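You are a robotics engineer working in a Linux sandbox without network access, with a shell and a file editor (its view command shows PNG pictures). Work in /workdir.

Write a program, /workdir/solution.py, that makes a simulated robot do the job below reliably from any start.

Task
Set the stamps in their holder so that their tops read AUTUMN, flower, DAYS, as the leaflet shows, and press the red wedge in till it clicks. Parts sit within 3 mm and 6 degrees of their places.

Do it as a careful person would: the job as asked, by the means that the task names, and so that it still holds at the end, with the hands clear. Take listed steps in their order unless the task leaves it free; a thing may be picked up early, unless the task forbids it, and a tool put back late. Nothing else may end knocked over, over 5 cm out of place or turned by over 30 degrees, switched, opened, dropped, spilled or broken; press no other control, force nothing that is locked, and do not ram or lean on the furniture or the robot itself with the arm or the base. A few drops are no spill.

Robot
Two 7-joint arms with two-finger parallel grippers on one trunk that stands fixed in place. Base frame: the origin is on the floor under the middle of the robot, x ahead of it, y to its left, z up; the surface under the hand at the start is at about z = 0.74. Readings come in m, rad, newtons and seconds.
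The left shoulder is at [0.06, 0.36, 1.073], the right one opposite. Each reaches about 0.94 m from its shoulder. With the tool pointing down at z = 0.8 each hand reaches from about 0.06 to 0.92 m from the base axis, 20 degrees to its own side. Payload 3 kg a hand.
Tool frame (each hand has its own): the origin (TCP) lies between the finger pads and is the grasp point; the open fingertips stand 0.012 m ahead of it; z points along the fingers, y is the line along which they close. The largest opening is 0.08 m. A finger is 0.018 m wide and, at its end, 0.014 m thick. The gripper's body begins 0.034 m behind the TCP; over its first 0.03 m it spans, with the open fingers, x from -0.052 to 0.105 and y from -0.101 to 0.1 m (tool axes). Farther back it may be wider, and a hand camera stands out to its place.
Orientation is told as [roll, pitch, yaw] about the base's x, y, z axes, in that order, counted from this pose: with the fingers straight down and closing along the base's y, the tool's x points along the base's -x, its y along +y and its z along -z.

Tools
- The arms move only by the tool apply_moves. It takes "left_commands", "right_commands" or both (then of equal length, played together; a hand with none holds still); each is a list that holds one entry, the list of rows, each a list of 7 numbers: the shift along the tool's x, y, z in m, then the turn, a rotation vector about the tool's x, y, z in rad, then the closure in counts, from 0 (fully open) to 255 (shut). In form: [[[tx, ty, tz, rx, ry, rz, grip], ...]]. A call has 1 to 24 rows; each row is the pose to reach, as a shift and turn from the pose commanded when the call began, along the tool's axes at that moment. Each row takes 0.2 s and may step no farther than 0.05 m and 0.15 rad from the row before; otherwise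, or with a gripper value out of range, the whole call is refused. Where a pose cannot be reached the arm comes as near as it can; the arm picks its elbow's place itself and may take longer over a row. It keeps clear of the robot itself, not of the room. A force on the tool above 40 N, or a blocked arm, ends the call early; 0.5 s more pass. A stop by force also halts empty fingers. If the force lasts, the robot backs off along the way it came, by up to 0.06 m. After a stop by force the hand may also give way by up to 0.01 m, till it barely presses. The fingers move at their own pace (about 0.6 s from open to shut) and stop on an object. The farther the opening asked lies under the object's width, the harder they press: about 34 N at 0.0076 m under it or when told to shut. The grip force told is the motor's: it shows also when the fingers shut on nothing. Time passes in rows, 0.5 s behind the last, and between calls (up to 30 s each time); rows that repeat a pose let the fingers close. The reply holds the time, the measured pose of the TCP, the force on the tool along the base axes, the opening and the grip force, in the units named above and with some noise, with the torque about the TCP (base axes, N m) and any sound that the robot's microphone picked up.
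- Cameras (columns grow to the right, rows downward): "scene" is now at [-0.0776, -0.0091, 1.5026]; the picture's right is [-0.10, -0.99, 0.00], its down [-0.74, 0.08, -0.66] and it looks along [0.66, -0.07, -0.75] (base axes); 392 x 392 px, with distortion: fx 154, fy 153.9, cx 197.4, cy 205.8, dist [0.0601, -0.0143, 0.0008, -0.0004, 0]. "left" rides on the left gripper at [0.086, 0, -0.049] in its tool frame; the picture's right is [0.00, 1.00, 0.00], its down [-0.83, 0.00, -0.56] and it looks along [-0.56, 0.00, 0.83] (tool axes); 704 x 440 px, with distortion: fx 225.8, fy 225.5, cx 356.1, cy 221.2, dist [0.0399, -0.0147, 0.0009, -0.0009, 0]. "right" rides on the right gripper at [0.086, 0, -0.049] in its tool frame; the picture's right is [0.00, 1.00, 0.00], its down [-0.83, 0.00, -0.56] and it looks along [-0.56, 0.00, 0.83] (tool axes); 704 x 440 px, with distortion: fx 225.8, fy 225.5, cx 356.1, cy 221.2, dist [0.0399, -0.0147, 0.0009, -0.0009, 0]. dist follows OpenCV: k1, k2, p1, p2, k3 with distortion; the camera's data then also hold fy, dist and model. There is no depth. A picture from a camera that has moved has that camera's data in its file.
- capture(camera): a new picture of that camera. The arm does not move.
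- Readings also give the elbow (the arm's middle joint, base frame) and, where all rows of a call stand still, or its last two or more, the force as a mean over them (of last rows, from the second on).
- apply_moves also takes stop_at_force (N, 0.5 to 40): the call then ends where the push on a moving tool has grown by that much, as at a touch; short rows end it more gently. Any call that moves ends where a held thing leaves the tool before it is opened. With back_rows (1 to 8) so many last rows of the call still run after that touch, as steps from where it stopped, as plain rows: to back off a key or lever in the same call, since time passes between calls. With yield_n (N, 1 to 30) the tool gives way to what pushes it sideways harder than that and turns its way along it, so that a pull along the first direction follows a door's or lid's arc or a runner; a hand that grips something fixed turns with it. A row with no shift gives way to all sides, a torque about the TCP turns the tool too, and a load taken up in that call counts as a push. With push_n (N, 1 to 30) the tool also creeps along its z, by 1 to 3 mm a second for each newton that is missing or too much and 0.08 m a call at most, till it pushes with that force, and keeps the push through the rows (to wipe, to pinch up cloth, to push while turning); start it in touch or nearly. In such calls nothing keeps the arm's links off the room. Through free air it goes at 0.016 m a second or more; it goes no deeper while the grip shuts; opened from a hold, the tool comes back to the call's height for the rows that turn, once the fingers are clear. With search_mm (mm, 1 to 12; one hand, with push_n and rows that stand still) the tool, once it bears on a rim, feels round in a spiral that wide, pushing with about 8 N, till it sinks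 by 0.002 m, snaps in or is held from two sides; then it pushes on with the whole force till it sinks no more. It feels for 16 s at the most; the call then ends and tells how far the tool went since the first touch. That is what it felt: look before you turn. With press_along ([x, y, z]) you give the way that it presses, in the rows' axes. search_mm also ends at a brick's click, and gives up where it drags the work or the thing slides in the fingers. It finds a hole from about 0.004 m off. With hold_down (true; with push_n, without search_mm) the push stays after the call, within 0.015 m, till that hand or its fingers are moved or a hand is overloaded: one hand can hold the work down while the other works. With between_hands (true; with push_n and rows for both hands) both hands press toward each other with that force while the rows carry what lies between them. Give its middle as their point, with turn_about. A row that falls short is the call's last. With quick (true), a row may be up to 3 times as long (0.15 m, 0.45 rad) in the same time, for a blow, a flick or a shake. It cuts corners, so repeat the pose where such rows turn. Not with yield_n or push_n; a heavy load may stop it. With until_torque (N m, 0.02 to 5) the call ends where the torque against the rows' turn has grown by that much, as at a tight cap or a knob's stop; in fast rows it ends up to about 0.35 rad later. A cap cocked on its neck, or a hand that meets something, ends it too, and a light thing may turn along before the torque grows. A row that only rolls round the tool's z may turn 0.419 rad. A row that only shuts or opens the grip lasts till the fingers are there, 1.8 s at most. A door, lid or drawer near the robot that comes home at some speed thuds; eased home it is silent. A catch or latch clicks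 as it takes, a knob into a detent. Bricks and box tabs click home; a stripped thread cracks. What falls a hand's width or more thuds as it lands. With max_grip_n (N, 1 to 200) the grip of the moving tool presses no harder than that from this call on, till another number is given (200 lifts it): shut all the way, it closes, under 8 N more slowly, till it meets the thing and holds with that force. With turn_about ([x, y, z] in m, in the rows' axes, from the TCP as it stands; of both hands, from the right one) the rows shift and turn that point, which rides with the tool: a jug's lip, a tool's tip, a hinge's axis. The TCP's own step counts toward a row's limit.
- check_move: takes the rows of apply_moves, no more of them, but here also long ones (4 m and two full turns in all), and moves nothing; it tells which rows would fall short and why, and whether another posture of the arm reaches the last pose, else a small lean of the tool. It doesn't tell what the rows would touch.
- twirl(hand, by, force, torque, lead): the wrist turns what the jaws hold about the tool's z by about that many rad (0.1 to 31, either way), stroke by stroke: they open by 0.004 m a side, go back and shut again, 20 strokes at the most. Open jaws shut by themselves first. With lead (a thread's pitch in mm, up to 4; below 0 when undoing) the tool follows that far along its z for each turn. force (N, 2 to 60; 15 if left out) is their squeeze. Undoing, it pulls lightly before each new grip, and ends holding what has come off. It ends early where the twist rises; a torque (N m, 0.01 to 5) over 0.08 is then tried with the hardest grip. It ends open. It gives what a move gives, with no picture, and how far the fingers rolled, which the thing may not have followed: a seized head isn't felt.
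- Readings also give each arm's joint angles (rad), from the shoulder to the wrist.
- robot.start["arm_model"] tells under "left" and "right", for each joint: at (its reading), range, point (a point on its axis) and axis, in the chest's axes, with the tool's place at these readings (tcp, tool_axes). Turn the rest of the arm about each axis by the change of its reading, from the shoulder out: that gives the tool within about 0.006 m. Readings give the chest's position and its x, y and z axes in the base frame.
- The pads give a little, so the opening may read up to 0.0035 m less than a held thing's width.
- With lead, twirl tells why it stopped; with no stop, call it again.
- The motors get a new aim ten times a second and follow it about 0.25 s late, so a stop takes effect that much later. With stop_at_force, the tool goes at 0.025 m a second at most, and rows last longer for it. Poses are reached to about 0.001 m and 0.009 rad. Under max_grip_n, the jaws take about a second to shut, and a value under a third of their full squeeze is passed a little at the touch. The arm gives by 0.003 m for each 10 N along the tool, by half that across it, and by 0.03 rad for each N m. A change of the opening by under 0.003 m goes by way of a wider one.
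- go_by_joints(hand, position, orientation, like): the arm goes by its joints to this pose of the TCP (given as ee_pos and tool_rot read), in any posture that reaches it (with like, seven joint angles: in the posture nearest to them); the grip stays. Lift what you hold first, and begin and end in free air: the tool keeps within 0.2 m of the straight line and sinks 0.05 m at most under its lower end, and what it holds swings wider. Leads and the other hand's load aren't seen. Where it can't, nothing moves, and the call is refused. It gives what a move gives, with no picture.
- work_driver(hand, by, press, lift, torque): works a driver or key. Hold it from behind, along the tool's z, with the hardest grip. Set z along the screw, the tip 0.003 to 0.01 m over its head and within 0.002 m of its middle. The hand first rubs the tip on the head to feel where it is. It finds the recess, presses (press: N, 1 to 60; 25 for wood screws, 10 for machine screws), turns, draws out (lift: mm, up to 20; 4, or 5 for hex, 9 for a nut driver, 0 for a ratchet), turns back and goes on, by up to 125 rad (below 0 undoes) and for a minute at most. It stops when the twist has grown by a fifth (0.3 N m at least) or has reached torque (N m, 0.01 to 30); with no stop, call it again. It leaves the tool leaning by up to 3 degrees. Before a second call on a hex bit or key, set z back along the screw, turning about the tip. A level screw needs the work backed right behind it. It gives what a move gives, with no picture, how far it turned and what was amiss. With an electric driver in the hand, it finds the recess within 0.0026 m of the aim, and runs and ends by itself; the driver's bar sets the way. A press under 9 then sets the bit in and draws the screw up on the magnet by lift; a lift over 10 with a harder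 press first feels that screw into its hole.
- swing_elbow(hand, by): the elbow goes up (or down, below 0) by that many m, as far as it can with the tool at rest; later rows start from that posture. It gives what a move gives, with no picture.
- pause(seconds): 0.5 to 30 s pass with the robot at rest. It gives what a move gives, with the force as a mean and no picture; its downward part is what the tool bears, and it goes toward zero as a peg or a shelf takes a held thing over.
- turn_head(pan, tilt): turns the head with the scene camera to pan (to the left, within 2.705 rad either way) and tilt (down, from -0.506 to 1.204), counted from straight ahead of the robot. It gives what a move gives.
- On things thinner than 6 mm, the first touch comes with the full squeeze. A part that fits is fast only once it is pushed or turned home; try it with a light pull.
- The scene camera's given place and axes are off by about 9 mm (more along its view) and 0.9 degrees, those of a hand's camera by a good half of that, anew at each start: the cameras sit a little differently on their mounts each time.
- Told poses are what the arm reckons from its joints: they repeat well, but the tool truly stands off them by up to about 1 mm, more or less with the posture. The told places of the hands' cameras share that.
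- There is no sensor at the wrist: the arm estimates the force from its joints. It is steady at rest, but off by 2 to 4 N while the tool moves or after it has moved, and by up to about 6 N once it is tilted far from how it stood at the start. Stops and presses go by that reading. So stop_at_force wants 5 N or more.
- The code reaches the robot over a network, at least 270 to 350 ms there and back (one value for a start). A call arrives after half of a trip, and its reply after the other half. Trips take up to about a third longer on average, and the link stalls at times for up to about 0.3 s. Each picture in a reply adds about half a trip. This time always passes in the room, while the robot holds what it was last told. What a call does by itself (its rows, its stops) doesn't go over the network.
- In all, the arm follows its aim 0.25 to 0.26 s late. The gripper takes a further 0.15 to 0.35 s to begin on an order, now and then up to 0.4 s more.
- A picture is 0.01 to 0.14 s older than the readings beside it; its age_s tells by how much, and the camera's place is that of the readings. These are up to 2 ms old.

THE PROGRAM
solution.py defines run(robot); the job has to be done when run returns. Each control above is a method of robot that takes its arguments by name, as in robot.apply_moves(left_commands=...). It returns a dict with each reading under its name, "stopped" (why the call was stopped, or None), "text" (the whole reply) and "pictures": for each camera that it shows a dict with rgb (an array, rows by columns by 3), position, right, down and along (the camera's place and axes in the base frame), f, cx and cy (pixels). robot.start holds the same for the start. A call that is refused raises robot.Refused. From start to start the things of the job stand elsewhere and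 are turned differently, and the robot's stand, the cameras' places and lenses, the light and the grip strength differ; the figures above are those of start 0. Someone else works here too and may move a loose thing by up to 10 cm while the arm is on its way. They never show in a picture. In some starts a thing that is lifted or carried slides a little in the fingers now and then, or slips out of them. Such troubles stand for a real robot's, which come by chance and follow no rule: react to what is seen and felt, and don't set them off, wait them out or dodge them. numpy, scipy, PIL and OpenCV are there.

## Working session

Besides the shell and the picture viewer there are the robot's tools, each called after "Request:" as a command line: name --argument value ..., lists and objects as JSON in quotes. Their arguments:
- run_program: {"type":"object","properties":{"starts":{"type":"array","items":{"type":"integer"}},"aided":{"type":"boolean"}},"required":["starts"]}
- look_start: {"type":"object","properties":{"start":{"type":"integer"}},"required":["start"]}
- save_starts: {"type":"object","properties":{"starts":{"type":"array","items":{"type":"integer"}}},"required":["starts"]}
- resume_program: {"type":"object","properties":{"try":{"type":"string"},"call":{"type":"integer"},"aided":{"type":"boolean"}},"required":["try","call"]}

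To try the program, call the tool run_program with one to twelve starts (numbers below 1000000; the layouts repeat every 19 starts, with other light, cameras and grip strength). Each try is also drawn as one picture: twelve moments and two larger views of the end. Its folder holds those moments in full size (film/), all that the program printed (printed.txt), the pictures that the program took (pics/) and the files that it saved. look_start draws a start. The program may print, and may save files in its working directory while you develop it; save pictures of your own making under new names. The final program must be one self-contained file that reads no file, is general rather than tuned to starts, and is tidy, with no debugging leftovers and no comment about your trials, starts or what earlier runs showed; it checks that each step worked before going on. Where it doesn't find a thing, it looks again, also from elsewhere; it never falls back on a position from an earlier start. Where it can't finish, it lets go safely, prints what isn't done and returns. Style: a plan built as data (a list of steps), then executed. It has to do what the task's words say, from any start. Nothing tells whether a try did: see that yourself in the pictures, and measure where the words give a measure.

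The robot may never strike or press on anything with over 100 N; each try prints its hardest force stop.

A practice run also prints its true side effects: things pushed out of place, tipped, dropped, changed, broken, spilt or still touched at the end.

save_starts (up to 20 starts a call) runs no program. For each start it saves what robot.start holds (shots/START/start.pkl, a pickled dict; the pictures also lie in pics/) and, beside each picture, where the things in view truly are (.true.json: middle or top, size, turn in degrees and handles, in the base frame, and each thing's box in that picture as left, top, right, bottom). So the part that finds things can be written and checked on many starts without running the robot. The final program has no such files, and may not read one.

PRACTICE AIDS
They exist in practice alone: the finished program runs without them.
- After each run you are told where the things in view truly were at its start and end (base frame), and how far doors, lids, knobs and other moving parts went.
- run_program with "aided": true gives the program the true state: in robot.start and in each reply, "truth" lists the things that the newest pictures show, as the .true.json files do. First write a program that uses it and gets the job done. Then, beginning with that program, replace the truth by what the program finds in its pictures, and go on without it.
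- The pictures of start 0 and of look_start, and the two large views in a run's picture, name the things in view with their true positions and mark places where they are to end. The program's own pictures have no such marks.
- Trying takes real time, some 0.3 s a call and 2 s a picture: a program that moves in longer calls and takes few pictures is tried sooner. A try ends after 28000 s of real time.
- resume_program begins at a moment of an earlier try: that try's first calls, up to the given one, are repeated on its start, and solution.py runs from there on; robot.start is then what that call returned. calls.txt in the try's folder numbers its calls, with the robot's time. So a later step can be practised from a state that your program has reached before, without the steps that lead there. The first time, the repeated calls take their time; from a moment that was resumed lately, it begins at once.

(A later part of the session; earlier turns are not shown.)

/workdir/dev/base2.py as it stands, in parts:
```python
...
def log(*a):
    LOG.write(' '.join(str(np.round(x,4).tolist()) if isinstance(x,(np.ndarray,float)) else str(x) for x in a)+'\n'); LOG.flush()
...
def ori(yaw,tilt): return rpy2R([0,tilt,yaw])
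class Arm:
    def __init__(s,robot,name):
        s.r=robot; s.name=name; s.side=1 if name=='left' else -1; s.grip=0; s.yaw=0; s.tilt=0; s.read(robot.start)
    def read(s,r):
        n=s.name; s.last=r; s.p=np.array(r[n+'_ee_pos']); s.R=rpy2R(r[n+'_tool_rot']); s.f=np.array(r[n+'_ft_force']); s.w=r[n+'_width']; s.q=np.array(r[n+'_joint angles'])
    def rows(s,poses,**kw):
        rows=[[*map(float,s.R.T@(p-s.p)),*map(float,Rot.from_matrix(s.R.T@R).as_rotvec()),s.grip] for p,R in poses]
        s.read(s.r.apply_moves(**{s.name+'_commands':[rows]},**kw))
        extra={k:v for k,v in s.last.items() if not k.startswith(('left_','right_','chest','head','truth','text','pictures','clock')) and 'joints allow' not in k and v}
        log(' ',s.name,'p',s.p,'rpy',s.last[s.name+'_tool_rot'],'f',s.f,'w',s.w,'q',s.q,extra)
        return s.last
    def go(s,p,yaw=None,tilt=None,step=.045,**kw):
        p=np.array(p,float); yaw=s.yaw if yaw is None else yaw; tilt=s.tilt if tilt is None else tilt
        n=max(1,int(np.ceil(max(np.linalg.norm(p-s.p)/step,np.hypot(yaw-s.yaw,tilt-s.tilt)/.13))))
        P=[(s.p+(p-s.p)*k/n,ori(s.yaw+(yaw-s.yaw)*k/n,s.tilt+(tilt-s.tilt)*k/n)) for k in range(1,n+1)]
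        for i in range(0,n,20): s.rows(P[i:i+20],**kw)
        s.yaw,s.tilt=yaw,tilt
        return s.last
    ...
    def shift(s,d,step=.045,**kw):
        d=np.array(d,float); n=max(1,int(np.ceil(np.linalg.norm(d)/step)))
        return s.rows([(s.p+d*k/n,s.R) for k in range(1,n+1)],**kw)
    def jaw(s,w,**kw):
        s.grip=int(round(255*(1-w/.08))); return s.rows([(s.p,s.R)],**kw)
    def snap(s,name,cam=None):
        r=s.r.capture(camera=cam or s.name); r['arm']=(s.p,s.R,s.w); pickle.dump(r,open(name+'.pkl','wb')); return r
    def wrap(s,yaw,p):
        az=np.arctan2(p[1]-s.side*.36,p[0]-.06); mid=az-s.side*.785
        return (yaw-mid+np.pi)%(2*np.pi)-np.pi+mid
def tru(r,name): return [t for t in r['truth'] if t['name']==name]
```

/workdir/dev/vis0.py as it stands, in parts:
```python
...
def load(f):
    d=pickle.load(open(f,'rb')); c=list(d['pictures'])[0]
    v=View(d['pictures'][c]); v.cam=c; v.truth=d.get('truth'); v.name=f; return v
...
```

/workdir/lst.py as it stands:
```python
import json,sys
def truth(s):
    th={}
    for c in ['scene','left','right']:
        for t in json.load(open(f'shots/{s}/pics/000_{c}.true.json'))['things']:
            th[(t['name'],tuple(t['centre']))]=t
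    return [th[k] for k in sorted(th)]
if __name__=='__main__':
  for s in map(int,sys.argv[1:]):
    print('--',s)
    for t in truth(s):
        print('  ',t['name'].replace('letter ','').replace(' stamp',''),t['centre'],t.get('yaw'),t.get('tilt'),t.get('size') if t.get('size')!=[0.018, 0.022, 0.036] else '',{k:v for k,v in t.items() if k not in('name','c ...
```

Request:
run_program --starts '[1]' --aided true

```text
start 1: the program ran to its end; ended at 454 s after 331 calls; force stops 2, the hardest at 46 N; side effects: none; picture: runs/005_start1/film.png
truly, at the start (base frame, m): letter a stamp middle [0.557, 0.215, 0.776], turned 126.0 degrees; letter a stamp middle [0.814, -0.061, 0.776], turned -74.0 degrees; letter d stamp middle [0.671, 0.064, 0.776], turned -177.0 degrees; letter m stamp middle [0.644, -0.031, 0.776], turned -147.0 degrees; letter n stamp middle [0.696, -0.078, 0.776], turned -42.0 degrees; letter s stamp middle [0.823, 0.007, 0.776], turned 144.0 degrees; letter t stamp middle [0.794, -0.299, 0.776], turned 117.0 degrees; letter u stamp middle [0.653, -0.248, 0.776], turned 28.0 degrees; letter u stamp middle [0.533, -0.252, 0.776], turned 26.0 degrees; letter y stamp middle [0.555, -0.081, 0.776], turned -9.0 degrees; flower stamp middle [0.676, -0.357, 0.776], turned 115.0 degrees; locking wedge middle [0.586, 0.012, 0.776], turned 68.0 degrees; letter o stamp middle [0.58, 0.13, 0.776], turned -104.0 degrees; letter e stamp middle [0.635, 0.24, 0.776], turned -98.0 degrees; stamp project board middle [0.68, -0.02, 0.755], turned -90.0 degrees; stamp holder middle [0.755, -0.02, 0.768], turned -90.0 degrees
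truly, at the end (base frame, m): letter a stamp middle [0.756, 0.077, 0.78], turned -90.0 degrees; letter a stamp middle [0.814, -0.061, 0.776], turned -74.0 degrees; letter d stamp middle [0.756, -0.044, 0.78], turned -90.0 degrees; letter m stamp middle [0.658, 0.005, 0.767], turned -137.0 degrees; letter n stamp middle [0.752, -0.008, 0.785], turned -90.0 degrees; letter s stamp middle [0.823, 0.007, 0.776], turned 144.0 degrees; letter t stamp middle [0.757, 0.019, 0.78], turned 0.0 degrees; letter u stamp middle [0.787, 0.054, 0.769], turned 1.0 degrees; letter u stamp middle [0.756, 0.059, 0.78], turned -90.0 degrees; letter y stamp middle [0.756, -0.08, 0.78], turned -90.0 degrees; flower stamp middle [0.756, -0.026, 0.78], turned -90.0 degrees; locking wedge middle [0.756, -0.12, 0.783], turned -90.0 degrees; letter r stamp middle [0.756, -0.062, 0.78], turned -90.0 degrees; stamp holder middle [0.756, -0.02, 0.768], turned -90.0 degrees; letter o stamp middle [0.756, -0.098, 0.78], turned -90.0 degrees; stamp project board middle [0.68, -0.02, 0.755], turned -90.0 degrees
```

```bash
cd /workdir; R=runs/005_start1; sed -e 's/ q \[[^]]*\]//' -e 's/right p/R/; s/left p/L/' $R/log.txt | cut -c1-260 | awk '/^== 0/,/^== 5/' | head -130
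```

```text
== 0 A left 4.4065
  L [0.4964, 0.2933, 0.9128] rpy [0.0, 0.0, -2.552] f [-0.3, -1.9, 1.7] w 0.0418 {}
  L [0.5559, 0.2169, 0.8602] rpy [-0.002, -0.004, 2.194] f [-0.7, -0.9, 1.3] w 0.0418 {}
  L [0.5555, 0.2155, 0.8146] rpy [0.005, 0.004, 2.203] f [-1.5, -1.0, 1.8] w 0.0418 {}
  L [0.5556, 0.2166, 0.8142] rpy [0.0, -0.002, 2.193] f [-0.2, -1.6, 1.0] w 0.0418 {}
  L [0.5561, 0.2166, 0.8142] rpy [-0.007, 0.003, 2.202] f [0.1, -2.2, 1.3] w 0.0418 {}
  L [0.5557, 0.2166, 0.7949] rpy [-0.002, -0.004, 2.203] f [-0.3, -1.1, 1.8] w 0.0418 {}
  L [0.5557, 0.2169, 0.7948] rpy [0.0, -0.002, 2.203] f [0.2, -2.0, 2.5] w 0.0211 {}
  L [0.5556, 0.2168, 0.84] rpy [0.0, -0.002, 2.203] f [-1.1, -1.8, 0.9] w 0.0211 {}
  L [0.755, 0.0699, 0.8398] rpy [-0.001, -0.003, -1.576] f [0.5, 0.2, 1.0] w 0.0211 {}
  L [0.7549, 0.0715, 0.8211] rpy [0.0, -0.004, -1.569] f [0.1, -1.0, 1.6] w 0.0211 {}
  L [0.7546, 0.0701, 0.8211] rpy [0.0, 0.005, -1.569] f [0.7, -1.1, 1.5] w 0.0211 {}
  L [0.7561, 0.0703, 0.821] rpy [0.0, -0.004, -1.569] f [-1.8, -0.9, 2.3] w 0.0211 {}
  L [0.7559, 0.0701, 0.7991] rpy [0.0, -0.004, -1.569] f [0.1, -1.5, 2.4] w 0.0211 {'stopped': "stopped in row 8 (left hand): the force on the tool changed by as much as was asked; the commanded pose now lies on the row's line, as far along as the tool got", '
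  L [0.7559, 0.0701, 0.7991] rpy [0.0, -0.004, -1.569] f [0.0, -1.5, 2.3] w 0.0211 {}
  L [0.7555, 0.0701, 0.8004] rpy [0.0, -0.004, -1.569] f [-0.2, -1.5, 1.6] w 0.0211 {}
  L [0.7549, 0.0763, 0.8001] rpy [0.0, -0.01, -1.571] f [-0.4, -2.0, 1.7] w 0.0211 {'stopped': "stopped in row 10 (left hand): the force on the tool changed by as much as was asked; the commanded pose now lies on the row's line, as far along as the tool got", 
  L [0.7549, 0.0761, 0.8001] rpy [0.002, -0.002, -1.571] f [-1.0, -2.3, 1.6] w 0.0211 {}
  L [0.7549, 0.0761, 0.8001] rpy [0.002, -0.002, -1.571] f [-0.8, -1.3, 1.7] w 0.0341 {}
  L [0.7554, 0.0762, 0.835] rpy [0.002, -0.002, -1.571] f [1.3, -0.4, -0.1] w 0.0341 {}
[('letter a stamp', [0.755, 0.078, 0.78], -90.0, 0), ('stamp holder', [0.755, -0.019, 0.768], -90.0, 0)]
  L [0.7561, 0.0763, 0.8647] rpy [0.002, -0.002, -1.571] f [-0.6, -0.6, 1.7] w 0.0341 {}
  L [0.4016, 0.4195, 1.0017] rpy [-0.002, 0.004, -0.004] f [-0.6, -1.3, 1.6] w 0.0341 {}
== 1 U right 83.1482
  R [0.4966, -0.2994, 0.8992] rpy [0.009, 0.0, 2.573] f [-0.6, -1.1, -0.6] w 0.0418 {}
  R [0.5354, -0.2514, 0.8611] rpy [-0.002, 0.004, -2.693] f [-1.9, -2.3, -0.3] w 0.0418 {}
  R [0.5344, -0.2509, 0.8139] rpy [-0.003, 0.004, -2.693] f [-0.8, -0.7, -0.7] w 0.0418 {}
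  R [0.5355, -0.2512, 0.815] rpy [0.005, -0.002, -2.684] f [-1.2, -0.3, -1.2] w 0.0418 {}
  R [0.534, -0.2513, 0.8136] rpy [0.005, -0.002, -2.684] f [-0.2, 0.1, -1.0] w 0.0418 {}
  R [0.5348, -0.2507, 0.7949] rpy [-0.002, 0.004, -2.693] f [-0.9, -1.2, 0.0] w 0.0418 {}
  R [0.5352, -0.2508, 0.7951] rpy [-0.007, -0.003, -2.693] f [-0.7, -1.8, -1.1] w 0.0211 {}
  R [0.5344, -0.2519, 0.8393] rpy [-0.007, -0.005, -2.693] f [0.4, -0.6, -1.1] w 0.0211 {}
  R [0.7547, 0.0537, 0.8436] rpy [-0.007, -0.005, 1.576] f [-1.6, -1.3, -0.8] w 0.0211 {}
  R [0.7554, 0.0526, 0.8426] rpy [-0.009, -0.002, 1.572] f [-1.8, -1.2, -1.2] w 0.0211 {'right hand out of reach, approached as far as the arm can': 'row 1 (row 1: the arm is stretched; short by 0.023 m and 0.017 rad)'}
  R [0.7548, 0.0521, 0.8322] rpy [-0.009, -0.002, 1.574] f [-1.3, 0.1, -2.8] w 0.0211 {'right hand out of reach, approached as far as the arm can': 'row 1 (row 1: the arm is stretched; short by 0.011 m and 0.0 rad)'}
  R [0.7544, 0.0514, 0.828] rpy [-0.003, -0.003, 1.567] f [0.5, -1.4, -1.5] w 0.0211 {'right hand out of reach, approached as far as the arm can': 'row 1 (row 1: the arm is stretched; short by 0.007 m and 0.0 rad)'}
  R [0.7532, 0.0494, 0.7993] rpy [-0.007, -0.002, 1.567] f [1.5, -0.8, 0.5] w 0.0211 {}
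  R [0.7532, 0.0494, 0.7993] rpy [-0.007, -0.003, 1.567] f [1.1, -0.7, 0.5] w 0.0211 {}
  R [0.7532, 0.0497, 0.7993] rpy [-0.005, -0.004, 1.567] f [3.1, 0.3, -0.5] w 0.0211 {}
  R [0.7532, 0.0503, 0.7992] rpy [-0.007, -0.002, 1.567] f [2.7, -0.6, 0.7] w 0.0211 {'right hand out of reach, approached as far as the arm can': 'row 2 (row 2: the arm is stretched; short by 0.003 m and 0.0 rad)'}
  R [0.7532, 0.0504, 0.7992] rpy [-0.007, -0.002, 1.567] f [2.6, -0.6, 0.7] w 0.0211 {}
  R [0.7532, 0.0503, 0.7992] rpy [-0.005, -0.004, 1.568] f [-1.2, 0.4, -0.1] w 0.0341 {}
  R [0.7527, 0.0505, 0.8351] rpy [-0.007, -0.005, 1.567] f [-0.3, -1.3, -1.4] w 0.0341 {}
[('letter a stamp', [0.754, 0.078, 0.78], -90.0, 0), ('letter u stamp', [0.754, 0.051, 0.78], -90.0, 0), ('stamp holder', [0.754, -0.019, 0.768], -90.0, 0)]
  R [0.7523, 0.0513, 0.8633] rpy [-0.005, -0.003, 1.567] f [-0.1, -1.1, -1.4] w 0.0341 {}
== 2 T right 142.6336
  R [0.7924, -0.2811, 0.8606] rpy [-0.002, 0.0, -0.974] f [-1.0, 0.9, -1.0] w 0.0422 {}
  R [0.7926, -0.297, 0.8606] rpy [0.0, 0.002, -1.094] f [-1.0, -1.2, -0.6] w 0.0422 {}
  R [0.7929, -0.297, 0.8148] rpy [0.0, 0.002, -1.103] f [0.7, -0.2, -1.9] w 0.0422 {}
  R [0.7928, -0.2972, 0.8147] rpy [0.0, 0.002, -1.103] f [0.7, -0.3, -2.2] w 0.0422 {}
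  R [0.7939, -0.2973, 0.8132] rpy [0.0, 0.002, -1.094] f [-0.1, 0.4, -1.0] w 0.0422 {}
  R [0.7927, -0.2974, 0.7952] rpy [-0.005, -0.005, -1.103] f [-0.5, -0.6, -0.6] w 0.0422 {}
  R [0.7927, -0.2974, 0.795] rpy [-0.005, -0.005, -1.103] f [-0.9, -0.9, -0.6] w 0.0211 {}
  R [0.7923, -0.2981, 0.8396] rpy [-0.005, -0.005, -1.103] f [0.7, -0.5, -2.7] w 0.0211 {}
  R [0.7553, 0.0189, 0.8402] rpy [-0.007, 0.0, 1.438] f [0.2, -1.4, -2.2] w 0.0211 {}
  R [0.7535, 0.0345, 0.8405] rpy [0.0, -0.003, 1.579] f [-1.9, -1.5, -1.1] w 0.0211 {}
  R [0.7551, 0.0345, 0.8307] rpy [-0.004, -0.009, 1.573] f [-3.4, -2.9, 13.1] w 0.0211 {}
  R [0.756, 0.0349, 0.8306] rpy [-0.004, -0.004, 1.572] f [-5.4, -4.8, 26.8] w 0.0211 {}
  R [0.7583, 0.0355, 0.8301] rpy [-0.014, -0.005, 1.564] f [-2.4, -2.5, 5.5] w 0.0214 {'stopped': 'stopped in row 1 (right hand): the force on the tool passed its limit at 42 N (the readings are from after the stop); the commanded pose is now the measured one'
  R [0.7579, 0.0359, 0.829] rpy [-0.016, -0.007, 1.564] f [-0.7, -2.0, -1.2] w 0.0214 {'stopped': "stopped in row 4 (right hand): the force on the tool changed by as much as was asked; the commanded pose now lies on the row's line, as far along as the tool got
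  R [0.7581, 0.0352, 0.8304] rpy [-0.014, -0.007, 1.564] f [-0.6, -1.5, -0.9] w 0.0214 {'stops so far': '1, the hardest at 42 N'}
  R [0.7576, 0.0355, 0.8307] rpy [-0.014, -0.005, 1.564] f [-1.0, -1.4, -0.9] w 0.0214 {'stops so far': '1, the hardest at 42 N'}
  R [0.758, 0.0448, 0.8314] rpy [-0.014, -0.005, 1.564] f [0.3, -2.8, -0.4] w 0.0214 {'stops so far': '1, the hardest at 42 N'}
  R [0.7579, 0.0448, 0.8314] rpy [-0.014, -0.005, 1.564] f [0.2, -2.9, 0.0] w 0.0214 {'stops so far': '1, the hardest at 42 N'}
  R [0.7578, 0.0456, 0.8308] rpy [-0.014, -0.005, 1.564] f [-0.5, -1.5, -1.4] w 0.0344 {'stops so far': '1, the hardest at 42 N'}
  R [0.758, 0.0455, 0.8668] rpy [-0.012, -0.003, 1.564] f [0.5, 0.3, -1.4] w 0.0344 {'stops so far': '1, the hardest at 42 N'}
[('letter a stamp', [0.754, 0.078, 0.78], -90.0, 0), ('letter t stamp', [0.755, 0.007, 0.78], 0.0, 90), ('letter u stamp', [0.754, 0.06, 0.78], -89.0, 0), ('stamp holder', [0.755, -0.019, 0.768], -90.0, 0)]
  R [0.7583, 0.0456, 0.8956] rpy [-0.012, -0.003, 1.564] f [0.5, -0.4, -1.7] w 0.0344 {'stops so far': '1, the hardest at 42 N'}
== 3 U right 197.6918
  R [0.6539, -0.2467, 0.8605] rpy [0.002, 0.003, -2.651] f [-0.5, 0.1, -0.8] w 0.0422 {'stops so far': '1, the hardest at 42 N'}
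  R [0.6548, -0.2477, 0.814] rpy [-0.002, -0.005, -2.656] f [-0.3, -0.7, -0.2] w 0.0422 {'stops so far': '1, the hardest at 42 N'}
  R [0.6545, -0.2468, 0.815] rpy [0.002, 0.0, -2.649] f [0.4, -0.6, -1.3] w 0.0422 {'stops so far': '1, the hardest at 42 N'}
  R [0.6549, -0.2468, 0.8137] rpy [0.002, 0.0, -2.651] f [0.7, 0.4, -1.0] w 0.0422 {'stops so far': '1, the hardest at 42 N'}
  R [0.6551, -0.2471, 0.7952] rpy [-0.007, 0.003, -2.66] f [0.0, -0.7, -1.6] w 0.0422 {'stops so far': '1, the hardest at 42 N'}
  R [0.655, -0.2471, 0.7948] rpy [-0.007, 0.003, -2.66] f [0.6, -1.3, -1.2] w 0.0211 {'stops so far': '1, the hardest at 42 N'}
  R [0.6547, -0.2477, 0.8404] rpy [-0.007, 0.003, -2.66] f [0.0, 0.3, -1.6] w 0.0211 {'stops so far': '1, the hardest at 42 N'}
  R [0.7567, 0.0172, 0.8389] rpy [0.0, 0.005, 1.574] f [1.8, -0.9, -1.4] w 0.0211 {'stops so far': '1, the hardest at 42 N'}
  R [0.7572, 0.0175, 0.8297] rpy [-0.005, -0.007, 1.567] f [-1.6, -0.4, 11.9] w 0.0211 {'stops so far': '1, the hardest at 42 N'}
  R [0.7582, 0.0182, 0.8292] rpy [-0.002, -0.002, 1.576] f [-4.8, -0.5, 24.2] w 0.0211 {'stops so far': '1, the hardest at 42 N'}
  R [0.7587, 0.0181, 0.829] rpy [-0.009, -0.007, 1.567] f [-4.8, 0.4, 33.0] w 0.0211 {'stops so far': '1, the hardest at 42 N'}
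  R [0.7624, 0.0186, 0.8286] rpy [-0.016, -0.007, 1.567] f [0.4, 0.3, 0.9] w 0.0214 {'stopped': 'stopped in row 4 (right hand): the force on the tool passed its limit at 46 N (the readings are from after the stop); the commanded pose is now the measured one', 
  R [0.7622, 0.0181, 0.8262] rpy [-0.016, -0.007, 1.567] f [-0.8, -0.1, -1.4] w 0.0214 {'stops so far': '2, the hardest at 46 N'}
  R [0.7619, 0.0181, 0.8274] rpy [-0.016, -0.007, 1.567] f [-0.7, -0.5, -2.1] w 0.0214 {'stops so far': '2, the hardest at 46 N'}
  R [0.762, 0.0284, 0.8275] rpy [-0.016, -0.007, 1.569] f [-0.1, -0.8, -1.0] w 0.0214 {'stops so far': '2, the hardest at 46 N'}
  R [0.7621, 0.0283, 0.8274] rpy [-0.016, -0.007, 1.567] f [-0.2, -0.5, -1.4] w 0.0214 {'stops so far': '2, the hardest at 46 N'}
  R [0.7621, 0.0282, 0.8275] rpy [-0.016, -0.007, 1.567] f [-0.4, -0.3, -1.1] w 0.0344 {'stops so far': '2, the hardest at 46 N'}
  R [0.7624, 0.0277, 0.8617] rpy [-0.014, -0.007, 1.567] f [-0.3, -2.1, -1.4] w 0.0344 {'stops so far': '2, the hardest at 46 N'}
[('letter a stamp', [0.755, 0.078, 0.78], -90.0, 0), ('letter t stamp', [0.755, 0.007, 0.78], 0.0, 90), ('letter u stamp', [0.755, 0.06, 0.78], -90.0, 0), ('stamp holder', [0.755, -0.019, 0.768], -90.0, 0)]
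  R [0.7624, 0.0278, 0.8914] rpy [-0.014, -0.007, 1.567] f [0.5, -0.7, -1.6] w 0.0344 {'stops so far': '2, the hardest at 46 N'}
== 4 M right 237.9929
  R [0.6419, -0.0321, 0.8603] rpy [0.004, -0.007, 0.571] f [0.5, -0.2, -1.6] w 0.0425 {'stops so far': '2, the hardest at 46 N'}
  R [0.6427, -0.032, 0.8144] rpy [-0.003, 0.006, 0.581] f [-1.0, -0.5, 0.0] w 0.0425 {'stops so far': '2, the hardest at 46 N'}
  R [0.6425, -0.032, 0.8147] rpy [0.002, -0.002, 0.581] f [-0.1, 0.3, -0.3] w 0.0425 {'stops so far': '2, the hardest at 46 N'}
  R [0.6421, -0.0315, 0.7942] rpy [0.004, 0.0, 0.573] f [-0.3, -0.9, -1.1] w 0.0425 {'stops so far': '2, the hardest at 46 N'}
  R [0.6418, -0.0325, 0.7943] rpy [0.002, 0.0, 0.573] f [-0.9, -0.4, 0.0] w 0.0214 {'stops so far': '2, the hardest at 46 N'}
  R [0.642, -0.0323, 0.8397] rpy [0.002, -0.002, 0.573] f [1.0, 0.1, -1.5] w 0.0214 {'stops so far': '2, the hardest at 46 N'}
  R [0.7532, -0.0013, 0.8401] rpy [0.002, 0.0, 1.564] f [-0.4, -1.2, -1.3] w 0.0214 {'stops so far': '2, the hardest at 46 N'}
  R [0.7537, -0.0008, 0.8292] rpy [-0.007, -0.003, 1.575] f [-2.9, -1.5, 14.0] w 0.0214 {'stops so far': '2, the hardest at 46 N'}
  R [0.7547, -0.0002, 0.8287] rpy [-0.005, 0.0, 1.576] f [-3.4, -1.9, 21.7] w 0.0214 {'stops so far': '2, the hardest at 46 N'}
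  R [0.7554, -0.0004, 0.8282] rpy [-0.014, -0.005, 1.566] f [0.6, 0.6, 27.2] w 0.0214 {'stops so far': '2, the hardest at 46 N'}
  R [0.7555, -0.0011, 0.8239] rpy [-0.01, 0.002, 1.564] f [-0.2, 0.2, 3.6] w 0.0214 {'stopped': "stopped in row 3 (right hand): the force on the tool changed by as much as was asked; the commanded pose now lies on the row's line, as far along as the tool got",
  R [0.7556, -0.001, 0.8238] rpy [-0.01, 0.002, 1.564] f [-0.2, 0.1, 3.1] w 0.0214 {'stops so far': '2, the hardest at 46 N'}
  R [0.7553, -0.001, 0.824] rpy [-0.01, 0.0, 1.564] f [1.3, 0.8, 1.6] w 0.0214 {'stops so far': '2, the hardest at 46 N'}
  R [0.7555, 0.0077, 0.8241] rpy [-0.01, 0.004, 1.564] f [-1.7, -2.4, 1.9] w 0.0214 {'stops so far': '2, the hardest at 46 N'}
  R [0.7555, 0.0082, 0.8241] rpy [-0.01, 0.002, 1.564] f [-1.3, -1.8, 1.2] w 0.0214 {'stops so far': '2, the hardest at 46 N'}
  R [0.7545, 0.0088, 0.8228] rpy [-0.01, 0.002, 1.564] f [-0.7, -0.1, -1.7] w 0.0335 {'stops so far': '2, the hardest at 46 N'}
  R [0.7547, 0.0082, 0.8569] rpy [-0.009, 0.002, 1.564] f [-0.6, 0.6, -2.6] w 0.0335 {'stops so far': '2, the hardest at 46 N'}
[('letter a stamp', [0.755, 0.078, 0.78], -90.0, 0), ('letter t stamp', [0.755, 0.016, 0.78], 0.0, 90), ('letter u stamp', [0.755, 0.06, 0.78], -90.0, 0), ('stamp holder', [0.755, -0.019, 0.768], -90.0, 0)]
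  R [0.7549, 0.0083, 0.8866] rpy [-0.009, 0.002, 1.564] f [0.2, -1.1, -2.8] w 0.0335 {'stops so far': '2, the hardest at 46 N'}
== 5 N right 277.8186
```

```bash
cd /workdir; R=runs/005_start1; sed -e 's/ q \[[^]]*\]//' -e 's/right p/R/; s/left p/L/' -e "s/'stops so far': '[^']*'//" -e "s/the force on the tool changed by as much.*got//" -e "s/letter //g; s/ stamp//g" $R/log.txt | awk '/^== 5/,/^time/' > /tmp/l.txt; awk '/^==/{n=0} {n++; if (n==1||n>10) print}' /tmp/l.txt | cut -c1-330 | grep -v "w 0.03" | tail -95
```

```text
  R [0.7586, -0.0194, 0.8119] rpy [-0.002, -0.007, 1.574] f [0.1, -0.6, -0.2] w 0.0214 {}
  R [0.7585, -0.0196, 0.8128] rpy [-0.002, -0.007, 1.574] f [0.3, -0.9, -0.6] w 0.0214 {}
  R [0.7577, -0.0101, 0.8129] rpy [-0.002, -0.007, 1.574] f [-0.2, 0.1, -1.1] w 0.0214 {}
  R [0.7577, -0.0101, 0.8128] rpy [0.0, -0.007, 1.574] f [-0.4, 0.1, -1.0] w 0.0214 {}
[('a', [0.755, 0.078, 0.78], -90.0, 0), ('n', [0.751, -0.007, 0.785], -90.0, 34), ('t', [0.756, 0.02, 0.78], 0.0, 90), ('u', [0.755, 0.06, 0.78], -90.0, 0), ('stamp holder', [0.755, -0.019, 0.768], -90.0, 0)]
== 6 * right 314.6654
  R [0.7544, -0.0378, 0.8392] rpy [-0.003, 0.005, 1.574] f [-1.2, -1.3, -1.2] w 0.0211 {}
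  R [0.7557, -0.0374, 0.8219] rpy [0.004, 0.002, 1.574] f [-1.0, -0.4, -1.9] w 0.0211 {}
  R [0.7543, -0.0374, 0.8201] rpy [-0.005, -0.003, 1.574] f [-1.5, -0.5, -2.2] w 0.0211 {}
  R [0.7549, -0.0373, 0.8213] rpy [0.004, 0.003, 1.565] f [-0.3, -0.1, -1.7] w 0.0211 {}
  R [0.7559, -0.037, 0.799] rpy [0.005, 0.003, 1.565] f [0.3, 0.8, -0.9] w 0.0211 {'stopped': "stopped in row 8 (right hand): "}
  R [0.7559, -0.0369, 0.799] rpy [0.004, 0.003, 1.565] f [0.3, 1.2, -1.3] w 0.0211 {}
  R [0.7552, -0.0371, 0.8] rpy [0.004, 0.003, 1.565] f [0.4, 0.6, -3.1] w 0.0211 {}
  R [0.7548, -0.027, 0.7999] rpy [0.005, 0.003, 1.565] f [0.2, -0.9, -2.7] w 0.0211 {}
  R [0.7549, -0.0272, 0.8] rpy [0.005, 0.003, 1.565] f [-0.2, -0.5, -2.6] w 0.0211 {}
[('a', [0.755, 0.078, 0.78], -90.0, 0), ('n', [0.751, -0.007, 0.785], -90.0, 34), ('t', [0.756, 0.02, 0.78], 0.0, 90), ('u', [0.755, 0.06, 0.78], -90.0, 0), ('flower', [0.754, -0.027, 0.78], -90.0, 0), ('stamp holder', [0.755, -0.019, 0.768], -90.0, 0)]
== 7 D right 355.764
  R [0.7543, -0.0558, 0.8196] rpy [0.002, -0.002, 1.572] f [-0.6, -0.4, -0.3] w 0.0211 {}
  R [0.7551, -0.0551, 0.8215] rpy [0.002, 0.007, 1.573] f [0.2, 0.4, -1.9] w 0.0211 {}
  R [0.7557, -0.0549, 0.7992] rpy [0.004, 0.007, 1.573] f [-2.9, -0.8, -1.2] w 0.0211 {'stopped': "stopped in row 8 (right hand): "}
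  R [0.7557, -0.0549, 0.7993] rpy [0.004, 0.007, 1.573] f [-2.9, -0.4, -1.7] w 0.0211 {}
  R [0.7559, -0.0549, 0.8006] rpy [0.002, 0.007, 1.573] f [-1.5, 0.0, -2.9] w 0.0211 {}
  R [0.7552, -0.046, 0.8009] rpy [0.004, 0.007, 1.573] f [-1.8, -0.4, -2.5] w 0.0211 {}
  R [0.7552, -0.046, 0.801] rpy [0.002, 0.007, 1.573] f [-1.5, -0.2, -2.2] w 0.0211 {}
[('a', [0.755, 0.078, 0.78], -90.0, 0), ('d', [0.755, -0.046, 0.78], -90.0, 0), ('n', [0.751, -0.007, 0.785], -90.0, 34), ('t', [0.756, 0.02, 0.78], 0.0, 90), ('u', [0.755, 0.06, 0.78], -90.0, 0), ('flower', [0.754, -0.026, 0.78], -90.0, 0), ('stamp holder', [0.755, -0.019, 0.768], -90.0, 0)]
== 8 A right 394.015
  R [0.7543, -0.0738, 0.8211] rpy [-0.002, -0.009, 1.573] f [-1.3, 0.8, -1.1] w 0.0211 {}
  R [0.7547, -0.074, 0.8204] rpy [0.0, 0.002, 1.573] f [-1.3, 0.8, -1.8] w 0.0211 {}
  R [0.7555, -0.0737, 0.7985] rpy [0.0, 0.0, 1.573] f [-1.3, 0.6, -0.8] w 0.0211 {'stopped': "stopped in row 8 (right hand): "}
  R [0.7555, -0.0737, 0.7985] rpy [0.0, 0.0, 1.573] f [-1.2, 0.7, -1.1] w 0.0211 {}
  R [0.7553, -0.0737, 0.7993] rpy [0.0, 0.002, 1.573] f [-1.0, 0.4, -2.3] w 0.0211 {}
  R [0.7552, -0.0634, 0.7992] rpy [0.0, 0.002, 1.573] f [-1.0, -0.9, -2.2] w 0.0211 {}
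  R [0.7552, -0.0636, 0.7993] rpy [0.0, 0.002, 1.573] f [-0.5, -0.6, -2.1] w 0.0211 {}
[('a', [0.755, 0.078, 0.78], -90.0, 0), ('d', [0.755, -0.043, 0.78], -90.0, 0), ('n', [0.751, -0.007, 0.785], -90.0, 34), ('t', [0.756, 0.02, 0.78], 0.0, 90), ('u', [0.755, 0.06, 0.78], -90.0, 0), ('flower', [0.755, -0.025, 0.78], -90.0, 0), ('r', [0.756, -0.062, 0.78], -90.0, 0), ('stamp holder', [0.755, -0.019, 0.768], -90.0, 
== 9 Y right 436.3929
  R [0.7542, -0.0912, 0.8205] rpy [-0.002, 0.009, 1.574] f [-0.3, 0.3, -0.6] w 0.0214 {}
  R [0.7555, -0.0919, 0.8204] rpy [0.005, -0.001, 1.572] f [0.5, 0.1, -0.8] w 0.0214 {}
  R [0.7555, -0.0908, 0.7979] rpy [0.007, -0.002, 1.574] f [0.8, 0.7, -1.8] w 0.0211 {'stopped': "stopped in row 8 (right hand): "}
  R [0.7555, -0.0908, 0.7979] rpy [0.007, -0.002, 1.573] f [0.8, 0.6, -1.6] w 0.0211 {}
  R [0.7553, -0.0908, 0.799] rpy [0.005, -0.002, 1.572] f [0.6, 0.7, -1.9] w 0.0211 {}
  R [0.7553, -0.081, 0.7985] rpy [0.007, -0.001, 1.573] f [-0.7, -0.3, -1.3] w 0.0211 {}
  R [0.7554, -0.0811, 0.7985] rpy [0.007, -0.001, 1.573] f [-1.1, 0.0, -1.7] w 0.0211 {}
[('a', [0.756, 0.078, 0.78], -90.0, 0), ('d', [0.755, -0.043, 0.78], -90.0, 0), ('n', [0.751, -0.007, 0.785], -90.0, 34), ('t', [0.756, 0.02, 0.78], 0.0, 90), ('u', [0.755, 0.06, 0.78], -90.0, 0), ('y', [0.756, -0.08, 0.78], -90.0, 0), ('flower', [0.755, -0.025, 0.78], -90.0, 0), ('r', [0.756, -0.062, 0.78], -90.0, 0), ('stamp h
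== 10 O right 487.5736
  R [0.755, -0.1093, 0.8206] rpy [0.002, 0.002, 1.569] f [-0.8, -1.7, -0.5] w 0.0211 {}
  R [0.7549, -0.1093, 0.8204] rpy [0.002, 0.002, 1.569] f [-0.4, -1.6, -0.8] w 0.0211 {}
  R [0.7553, -0.1087, 0.8022] rpy [-0.005, 0.002, 1.569] f [-0.2, 0.4, -0.2] w 0.0211 {'stopped': "stopped in row 8 (right hand): "}
  R [0.7555, -0.1089, 0.8022] rpy [-0.005, 0.002, 1.569] f [-0.5, 0.1, -0.2] w 0.0211 {}
  R [0.7553, -0.1089, 0.8031] rpy [-0.005, 0.002, 1.569] f [0.2, -0.2, -1.5] w 0.0211 {}
  R [0.7553, -0.0994, 0.803] rpy [-0.005, 0.002, 1.569] f [0.5, -2.1, -2.3] w 0.0211 {}
  R [0.7553, -0.0995, 0.8031] rpy [-0.005, 0.002, 1.569] f [0.7, -2.0, -2.2] w 0.0211 {}
[('a', [0.755, 0.078, 0.78], -90.0, 0), ('d', [0.755, -0.043, 0.78], -90.0, 0), ('n', [0.751, -0.007, 0.785], -90.0, 34), ('t', [0.756, 0.02, 0.78], 0.0, 90), ('u', [0.755, 0.06, 0.78], -90.0, 0), ('y', [0.755, -0.08, 0.78], -90.0, 0), ('flower', [0.754, -0.025, 0.78], -90.0, 0), ('o', [0.755, -0.098, 0.78], -90.0, 0), ('r', [0.
== 11 W right 528.2385
  R [0.7549, -0.1246, 0.8186] rpy [-0.007, 0.0, 1.565] f [0.2, 1.1, -0.4] w 0.0211 {}
  R [0.7547, -0.1246, 0.8177] rpy [-0.005, 0.0, 1.565] f [0.4, 0.1, 0.3] w 0.0211 {}
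  R [0.755, -0.1248, 0.8167] rpy [-0.005, 0.0, 1.565] f [0.9, -0.2, -0.4] w 0.0211 {}
  R [0.7545, -0.1248, 0.8155] rpy [-0.005, 0.0, 1.565] f [0.1, 0.4, 0.1] w 0.0211 {}
  R [0.7547, -0.1247, 0.8145] rpy [-0.005, 0.0, 1.565] f [0.4, 0.1, -0.6] w 0.0211 {}
  R [0.7548, -0.1246, 0.8134] rpy [-0.005, 0.0, 1.565] f [0.4, -0.8, 0.0] w 0.0211 {}
  R [0.7547, -0.1245, 0.813] rpy [-0.005, 0.0, 1.565] f [-0.3, -0.4, 0.9] w 0.0211 {}
  R [0.7547, -0.1245, 0.8115] rpy [-0.005, -0.002, 1.565] f [-0.1, -0.7, -0.3] w 0.0211 {}
  R [0.7548, -0.1244, 0.8107] rpy [-0.005, -0.002, 1.565] f [0.1, -0.5, 0.4] w 0.0211 {}
  R [0.7547, -0.1239, 0.81] rpy [-0.005, -0.002, 1.564] f [-0.6, 0.5, 0.8] w 0.0211 {}
  R [0.7551, -0.1236, 0.8089] rpy [-0.003, 0.007, 1.564] f [-1.2, 0.6, 0.9] w 0.0211 {}
  R [0.755, -0.1238, 0.8081] rpy [-0.005, 0.005, 1.566] f [-0.2, 2.6, 0.9] w 0.0211 {}
  R [0.7548, -0.1238, 0.8078] rpy [-0.005, 0.003, 1.566] f [-0.6, 2.3, 0.6] w 0.0211 {}
  R [0.7549, -0.1238, 0.8056] rpy [-0.003, 0.003, 1.566] f [-0.8, 3.7, 1.1] w 0.0211 {}
  R [0.7548, -0.1239, 0.8052] rpy [-0.003, 0.002, 1.565] f [-0.9, 3.3, 0.7] w 0.0211 {}
  R [0.7547, -0.1239, 0.8043] rpy [-0.005, 0.002, 1.565] f [-0.2, 3.5, 0.5] w 0.0211 {}
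  R [0.7551, -0.124, 0.8031] rpy [-0.003, 0.002, 1.565] f [0.5, 3.8, -0.1] w 0.0211 {}
  R [0.7551, -0.1236, 0.8024] rpy [-0.003, 0.003, 1.565] f [0.2, 2.0, 0.6] w 0.0211 {}
  R [0.755, -0.1237, 0.8023] rpy [-0.005, 0.002, 1.565] f [0.2, 2.9, 1.0] w 0.0211 {}
  R [0.7545, -0.1235, 0.8012] rpy [-0.002, 0.002, 1.565] f [-0.6, 2.4, 2.0] w 0.0211 {'heard': 'snap', }
  R [0.7547, -0.1235, 0.8012] rpy [0.002, 0.001, 1.566] f [-3.1, 1.6, 3.3] w 0.0211 {}
  R [0.7546, -0.1235, 0.8013] rpy [0.0, 0.001, 1.566] f [-1.0, 1.7, 4.5] w 0.0211 {}
  R [0.7548, -0.1235, 0.8012] rpy [0.002, 0.001, 1.566] f [-3.0, 0.6, 8.2] w 0.0211 {}
  R [0.7548, -0.1235, 0.8012] rpy [0.002, 0.001, 1.566] f [-2.9, 0.7, 7.8] w 0.0211 {}
  R [0.7549, -0.1235, 0.8012] rpy [0.0, 0.001, 1.566] f [-3.8, 0.3, 9.6] w 0.0211 {}
  R [0.755, -0.1235, 0.8012] rpy [0.0, 0.001, 1.568] f [-5.0, -0.2, 11.3] w 0.0211 {}
  R [0.755, -0.1235, 0.8011] rpy [0.0, 0.001, 1.566] f [-6.4, -0.6, 13.4] w 0.0211 {}
  R [0.7555, -0.1237, 0.8012] rpy [0.0, 0.0, 1.566] f [-6.6, -0.9, 14.3] w 0.0211 {}
  R [0.7555, -0.1237, 0.8012] rpy [0.0, 0.0, 1.566] f [-7.8, -1.4, 16.4] w 0.0211 {}
  R [0.7556, -0.1237, 0.8012] rpy [0.0, 0.0, 1.566] f [-8.8, -1.6, 18.1] w 0.0211 {}
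  R [0.7557, -0.1237, 0.8012] rpy [0.0, 0.0, 1.566] f [-9.7, -1.6, 19.9] w 0.0211 {}
  R [0.7557, -0.1237, 0.8012] rpy [0.0, 0.0, 1.566] f [-10.8, -2.2, 21.7] w 0.0211 {}
  R [0.7558, -0.1236, 0.8011] rpy [0.002, 0.0, 1.566] f [-11.5, -2.2, 23.8] w 0.0211 {}
  R [0.7559, -0.1236, 0.8011] rpy [0.002, 0.0, 1.566] f [-12.6, -2.6, 25.7] w 0.0211 {}
  R [0.7559, -0.1236, 0.8011] rpy [0.002, 0.0, 1.566] f [-13.3, -3.0, 27.7] w 0.0211 {}
  R [0.756, -0.1236, 0.8011] rpy [0.002, 0.0, 1.566] f [-13.2, -3.0, 29.5] w 0.0211 {}
  R [0.756, -0.1236, 0.8011] rpy [0.002, 0.0, 1.568] f [-14.7, -3.8, 31.7] w 0.0211 {}
  R [0.7559, -0.1233, 0.8012] rpy [0.002, 0.0, 1.568] f [-15.5, -3.8, 33.2] w 0.0211 {}
  R [0.756, -0.1233, 0.8011] rpy [0.003, -0.002, 1.568] f [-16.1, -3.6, 34.9] w 0.0211 {}
  R [0.7559, -0.1233, 0.8011] rpy [0.002, -0.002, 1.566] f [-13.9, -4.0, 35.9] w 0.0211 {}
[('a', [0.756, 0.077, 0.78], -90.0, 0), ('d', [0.756, -0.044, 0.78], -90.0, 0), ('n', [0.752, -0.008, 0.785], -90.0, 34), ('t', [0.757, 0.019, 0.78], 0.0, 90), ('u', [0.756, 0.059, 0.78], -90.0, 0), ('y', [0.756, -0.08, 0.78], -90.0, 0), ('flower', [0.756, -0.026, 0.78], -90.0, 0), ('locking wedge', [0.756, -0.12, 0.783], -90.0,
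time 657.2586
```

```bash
cd /workdir; R=runs/005_start1; cat > dev/mp.py <<'E'
import sys,cv2,numpy as np,pickle
# mp.py out scale cols crop(x0,x1,y0,y1 in rotated picture | -) files
out=sys.argv[1]; sc=float(sys.argv[2]); cols=int(sys.argv[3]); cr=sys.argv[4]
ims=[]
for f in sys.argv[5:]:
    if f.endswith('.pkl'):
        d=pickle.load(open(f,'rb')); im=list(d['pictures'].values())[0]['rgb'][:,:,::-1]
    else: im=cv2.imread(f)
    im=im[::-1,::-1]
    if cr!='-':
        a,b,c,e=map(int,cr.split(',')); im=im[c:e,a:b]
    im=cv2.resize(im,None,fx=sc,fy=sc,interpolation=cv2.INTER_CUBIC); cv2.putText(im,f.split('/')[-1],(4,14),0,.5,(0,255,255)); ims.append(im)
while len(ims)%cols: ims.append(np.zeros_like(ims[0]))
cv2.imwrite(out,np.vstack([np.hstack(ims[i:i+cols]) for i in range(0,len(ims),cols)]))
E
python3 dev/mp.py v/m1.png 1.5 4 200,500,40,400 $R/0_b.pkl $R/0_c.pkl $R/0_d.pkl $R/6_b.pkl $R/7_c.pkl $R/11_b.pkl $R/11_c.pkl $R/11_e.pkl
```

```text
(no output)
```

View /workdir/v/m1.png

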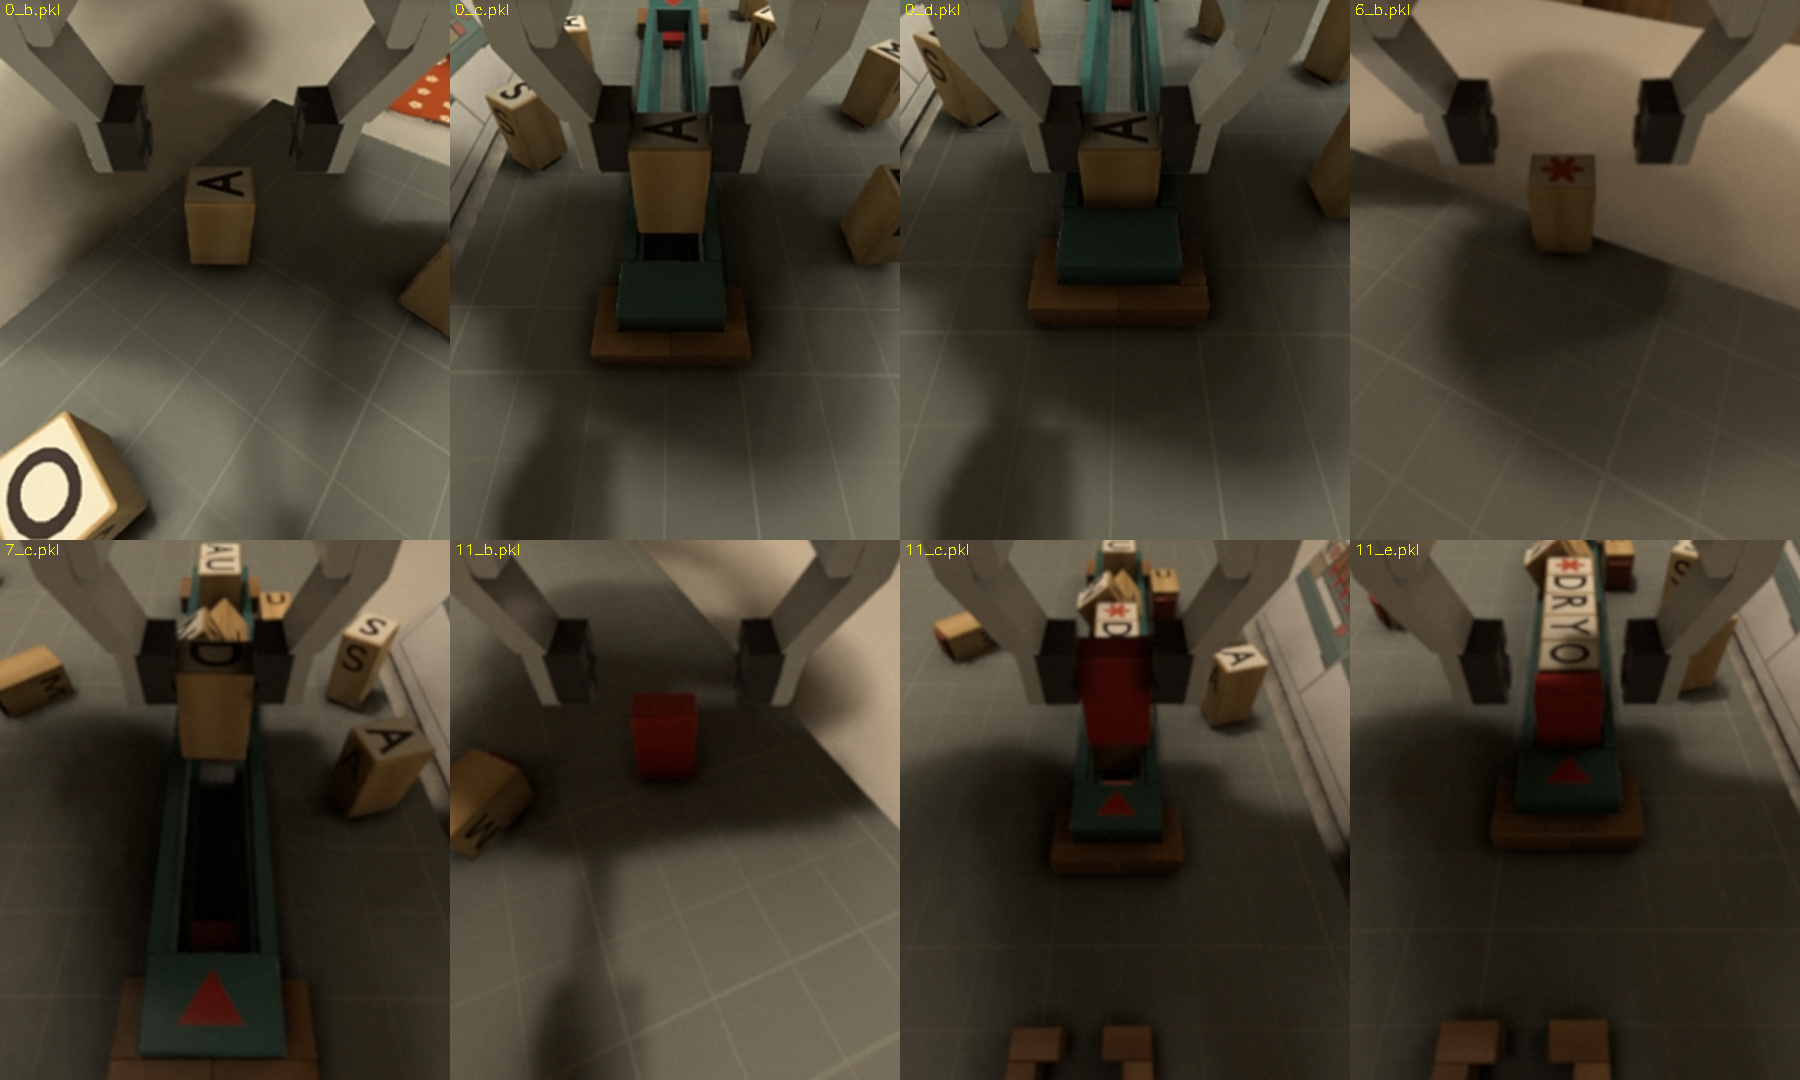

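```bash
cd /workdir; python3 - <<'E'
s=open('dev/base2.py').read()
s=s.replace("s.yaw=0; s.tilt=0; s.read(robot.start)","s.yaw=0; s.tilt=0; s.read(robot.start); s.cp,s.cR=s.p,s.R")
s=s.replace("rows=[[*map(float,s.R.T@(p-s.p)),*map(float,Rot.from_matrix(s.R.T@R).as_rotvec()),s.grip] for p,R in poses]","rows=[[*map(float,s.cR.T@(p-s.cp)),*map(float,Rot.from_matrix(s.cR.T@R).as_rotvec()),s.grip] for p,R in poses]")
s=s.replace("        extra=","""        s.cp,s.cR=poses[-1]
        g=1 if s.last['stopped'] or np.linalg.norm(s.cp-s.p)>.004 else .3
        s.cp=s.cp+g*(s.p-s.cp); s.cR=s.cR@Rot.from_rotvec(g*Rot.from_matrix(s.cR.T@s.R).as_rotvec()).as_matrix()
        extra=""")
s=s.replace("P=[(s.p+(p-s.p)*k/n","P=[(s.cp+(p-s.cp)*k/n").replace("[(s.p+d*k/n,s.R)","[(s.cp+d*k/n,s.cR)").replace("[(s.p,s.R)]","[(s.cp,s.cR)]")
s=s.replace("and 'joints allow' not in k","and 'joints allow' not in k and 'so far' not in k")
open('dev/base2.py','w').write(s)
E
python3 - <<'E'
import json,sys
sys.path.insert(0,'/workdir')
import os; os.chdir('/workdir')
from lst import truth
T={s:[(t['name'],t['centre'],t.get('yaw'),t.get('tilt')) for t in truth(s) if 'yaw' in t] for s in range(19)}
open('dev/truths.py','w').write('TRUTHS='+repr(T)+'\n')
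E
cat dev/base2.py > solution.py; cat >> solution.py <<'E'
CAM=np.array([.086,0,-.049])
def run(robot):
    t0=time.time()
    L,Rr=Arm(robot,'left'),Arm(robot,'right')
    T=robot.start['truth']
    e=tru(robot.start,'letter e stamp')[0]['centre']; B=np.array([e[0]+.045,e[1]-.26,0])
    L.go([.35,.5,1.0]); Rr.go([.35,-.5,1.0])
    for a in (L,Rr):
        s=a.side
        for i,(dx,dy,z,yaw,tilt) in enumerate([(-.18,.30,.99,0,.35),(-.02,.30,.98,0,.1),(-.03,.07,.97,0,0),(-.16,.08,.98,0,.6),(-.02,.22,.91,-s*np.pi/2,0),(.03,.16,.92,-s*np.pi*.95,0)]):
            c=B+[dx,s*dy,z]
            a.go(c-ori(yaw,tilt)@CAM,yaw,tilt); a.snap(f's_{a.name}{i}')
        for j,t in enumerate(T):
            if t.get('size',[1])[0]>.02 or not(t['tilt'] or t['centre'][2]<.77 or 'wedge' in t['name']): continue
            c=np.array(t['centre'])
            if (c[1]>0)!=(s>0): continue
            for i,dy in enumerate([-1.9,0,1.9]):
                yaw=a.wrap(-s*.9+dy,c)
                a.go([c[0]+.025*np.cos(yaw),c[1]+.025*np.sin(yaw),.83],yaw,0); a.snap(f'c{j}_{a.name}{i}')
        a.go([.35,s*.5,1.0],0,0)
    log('time',time.time()-t0)
E
```

```text
(no output)
```

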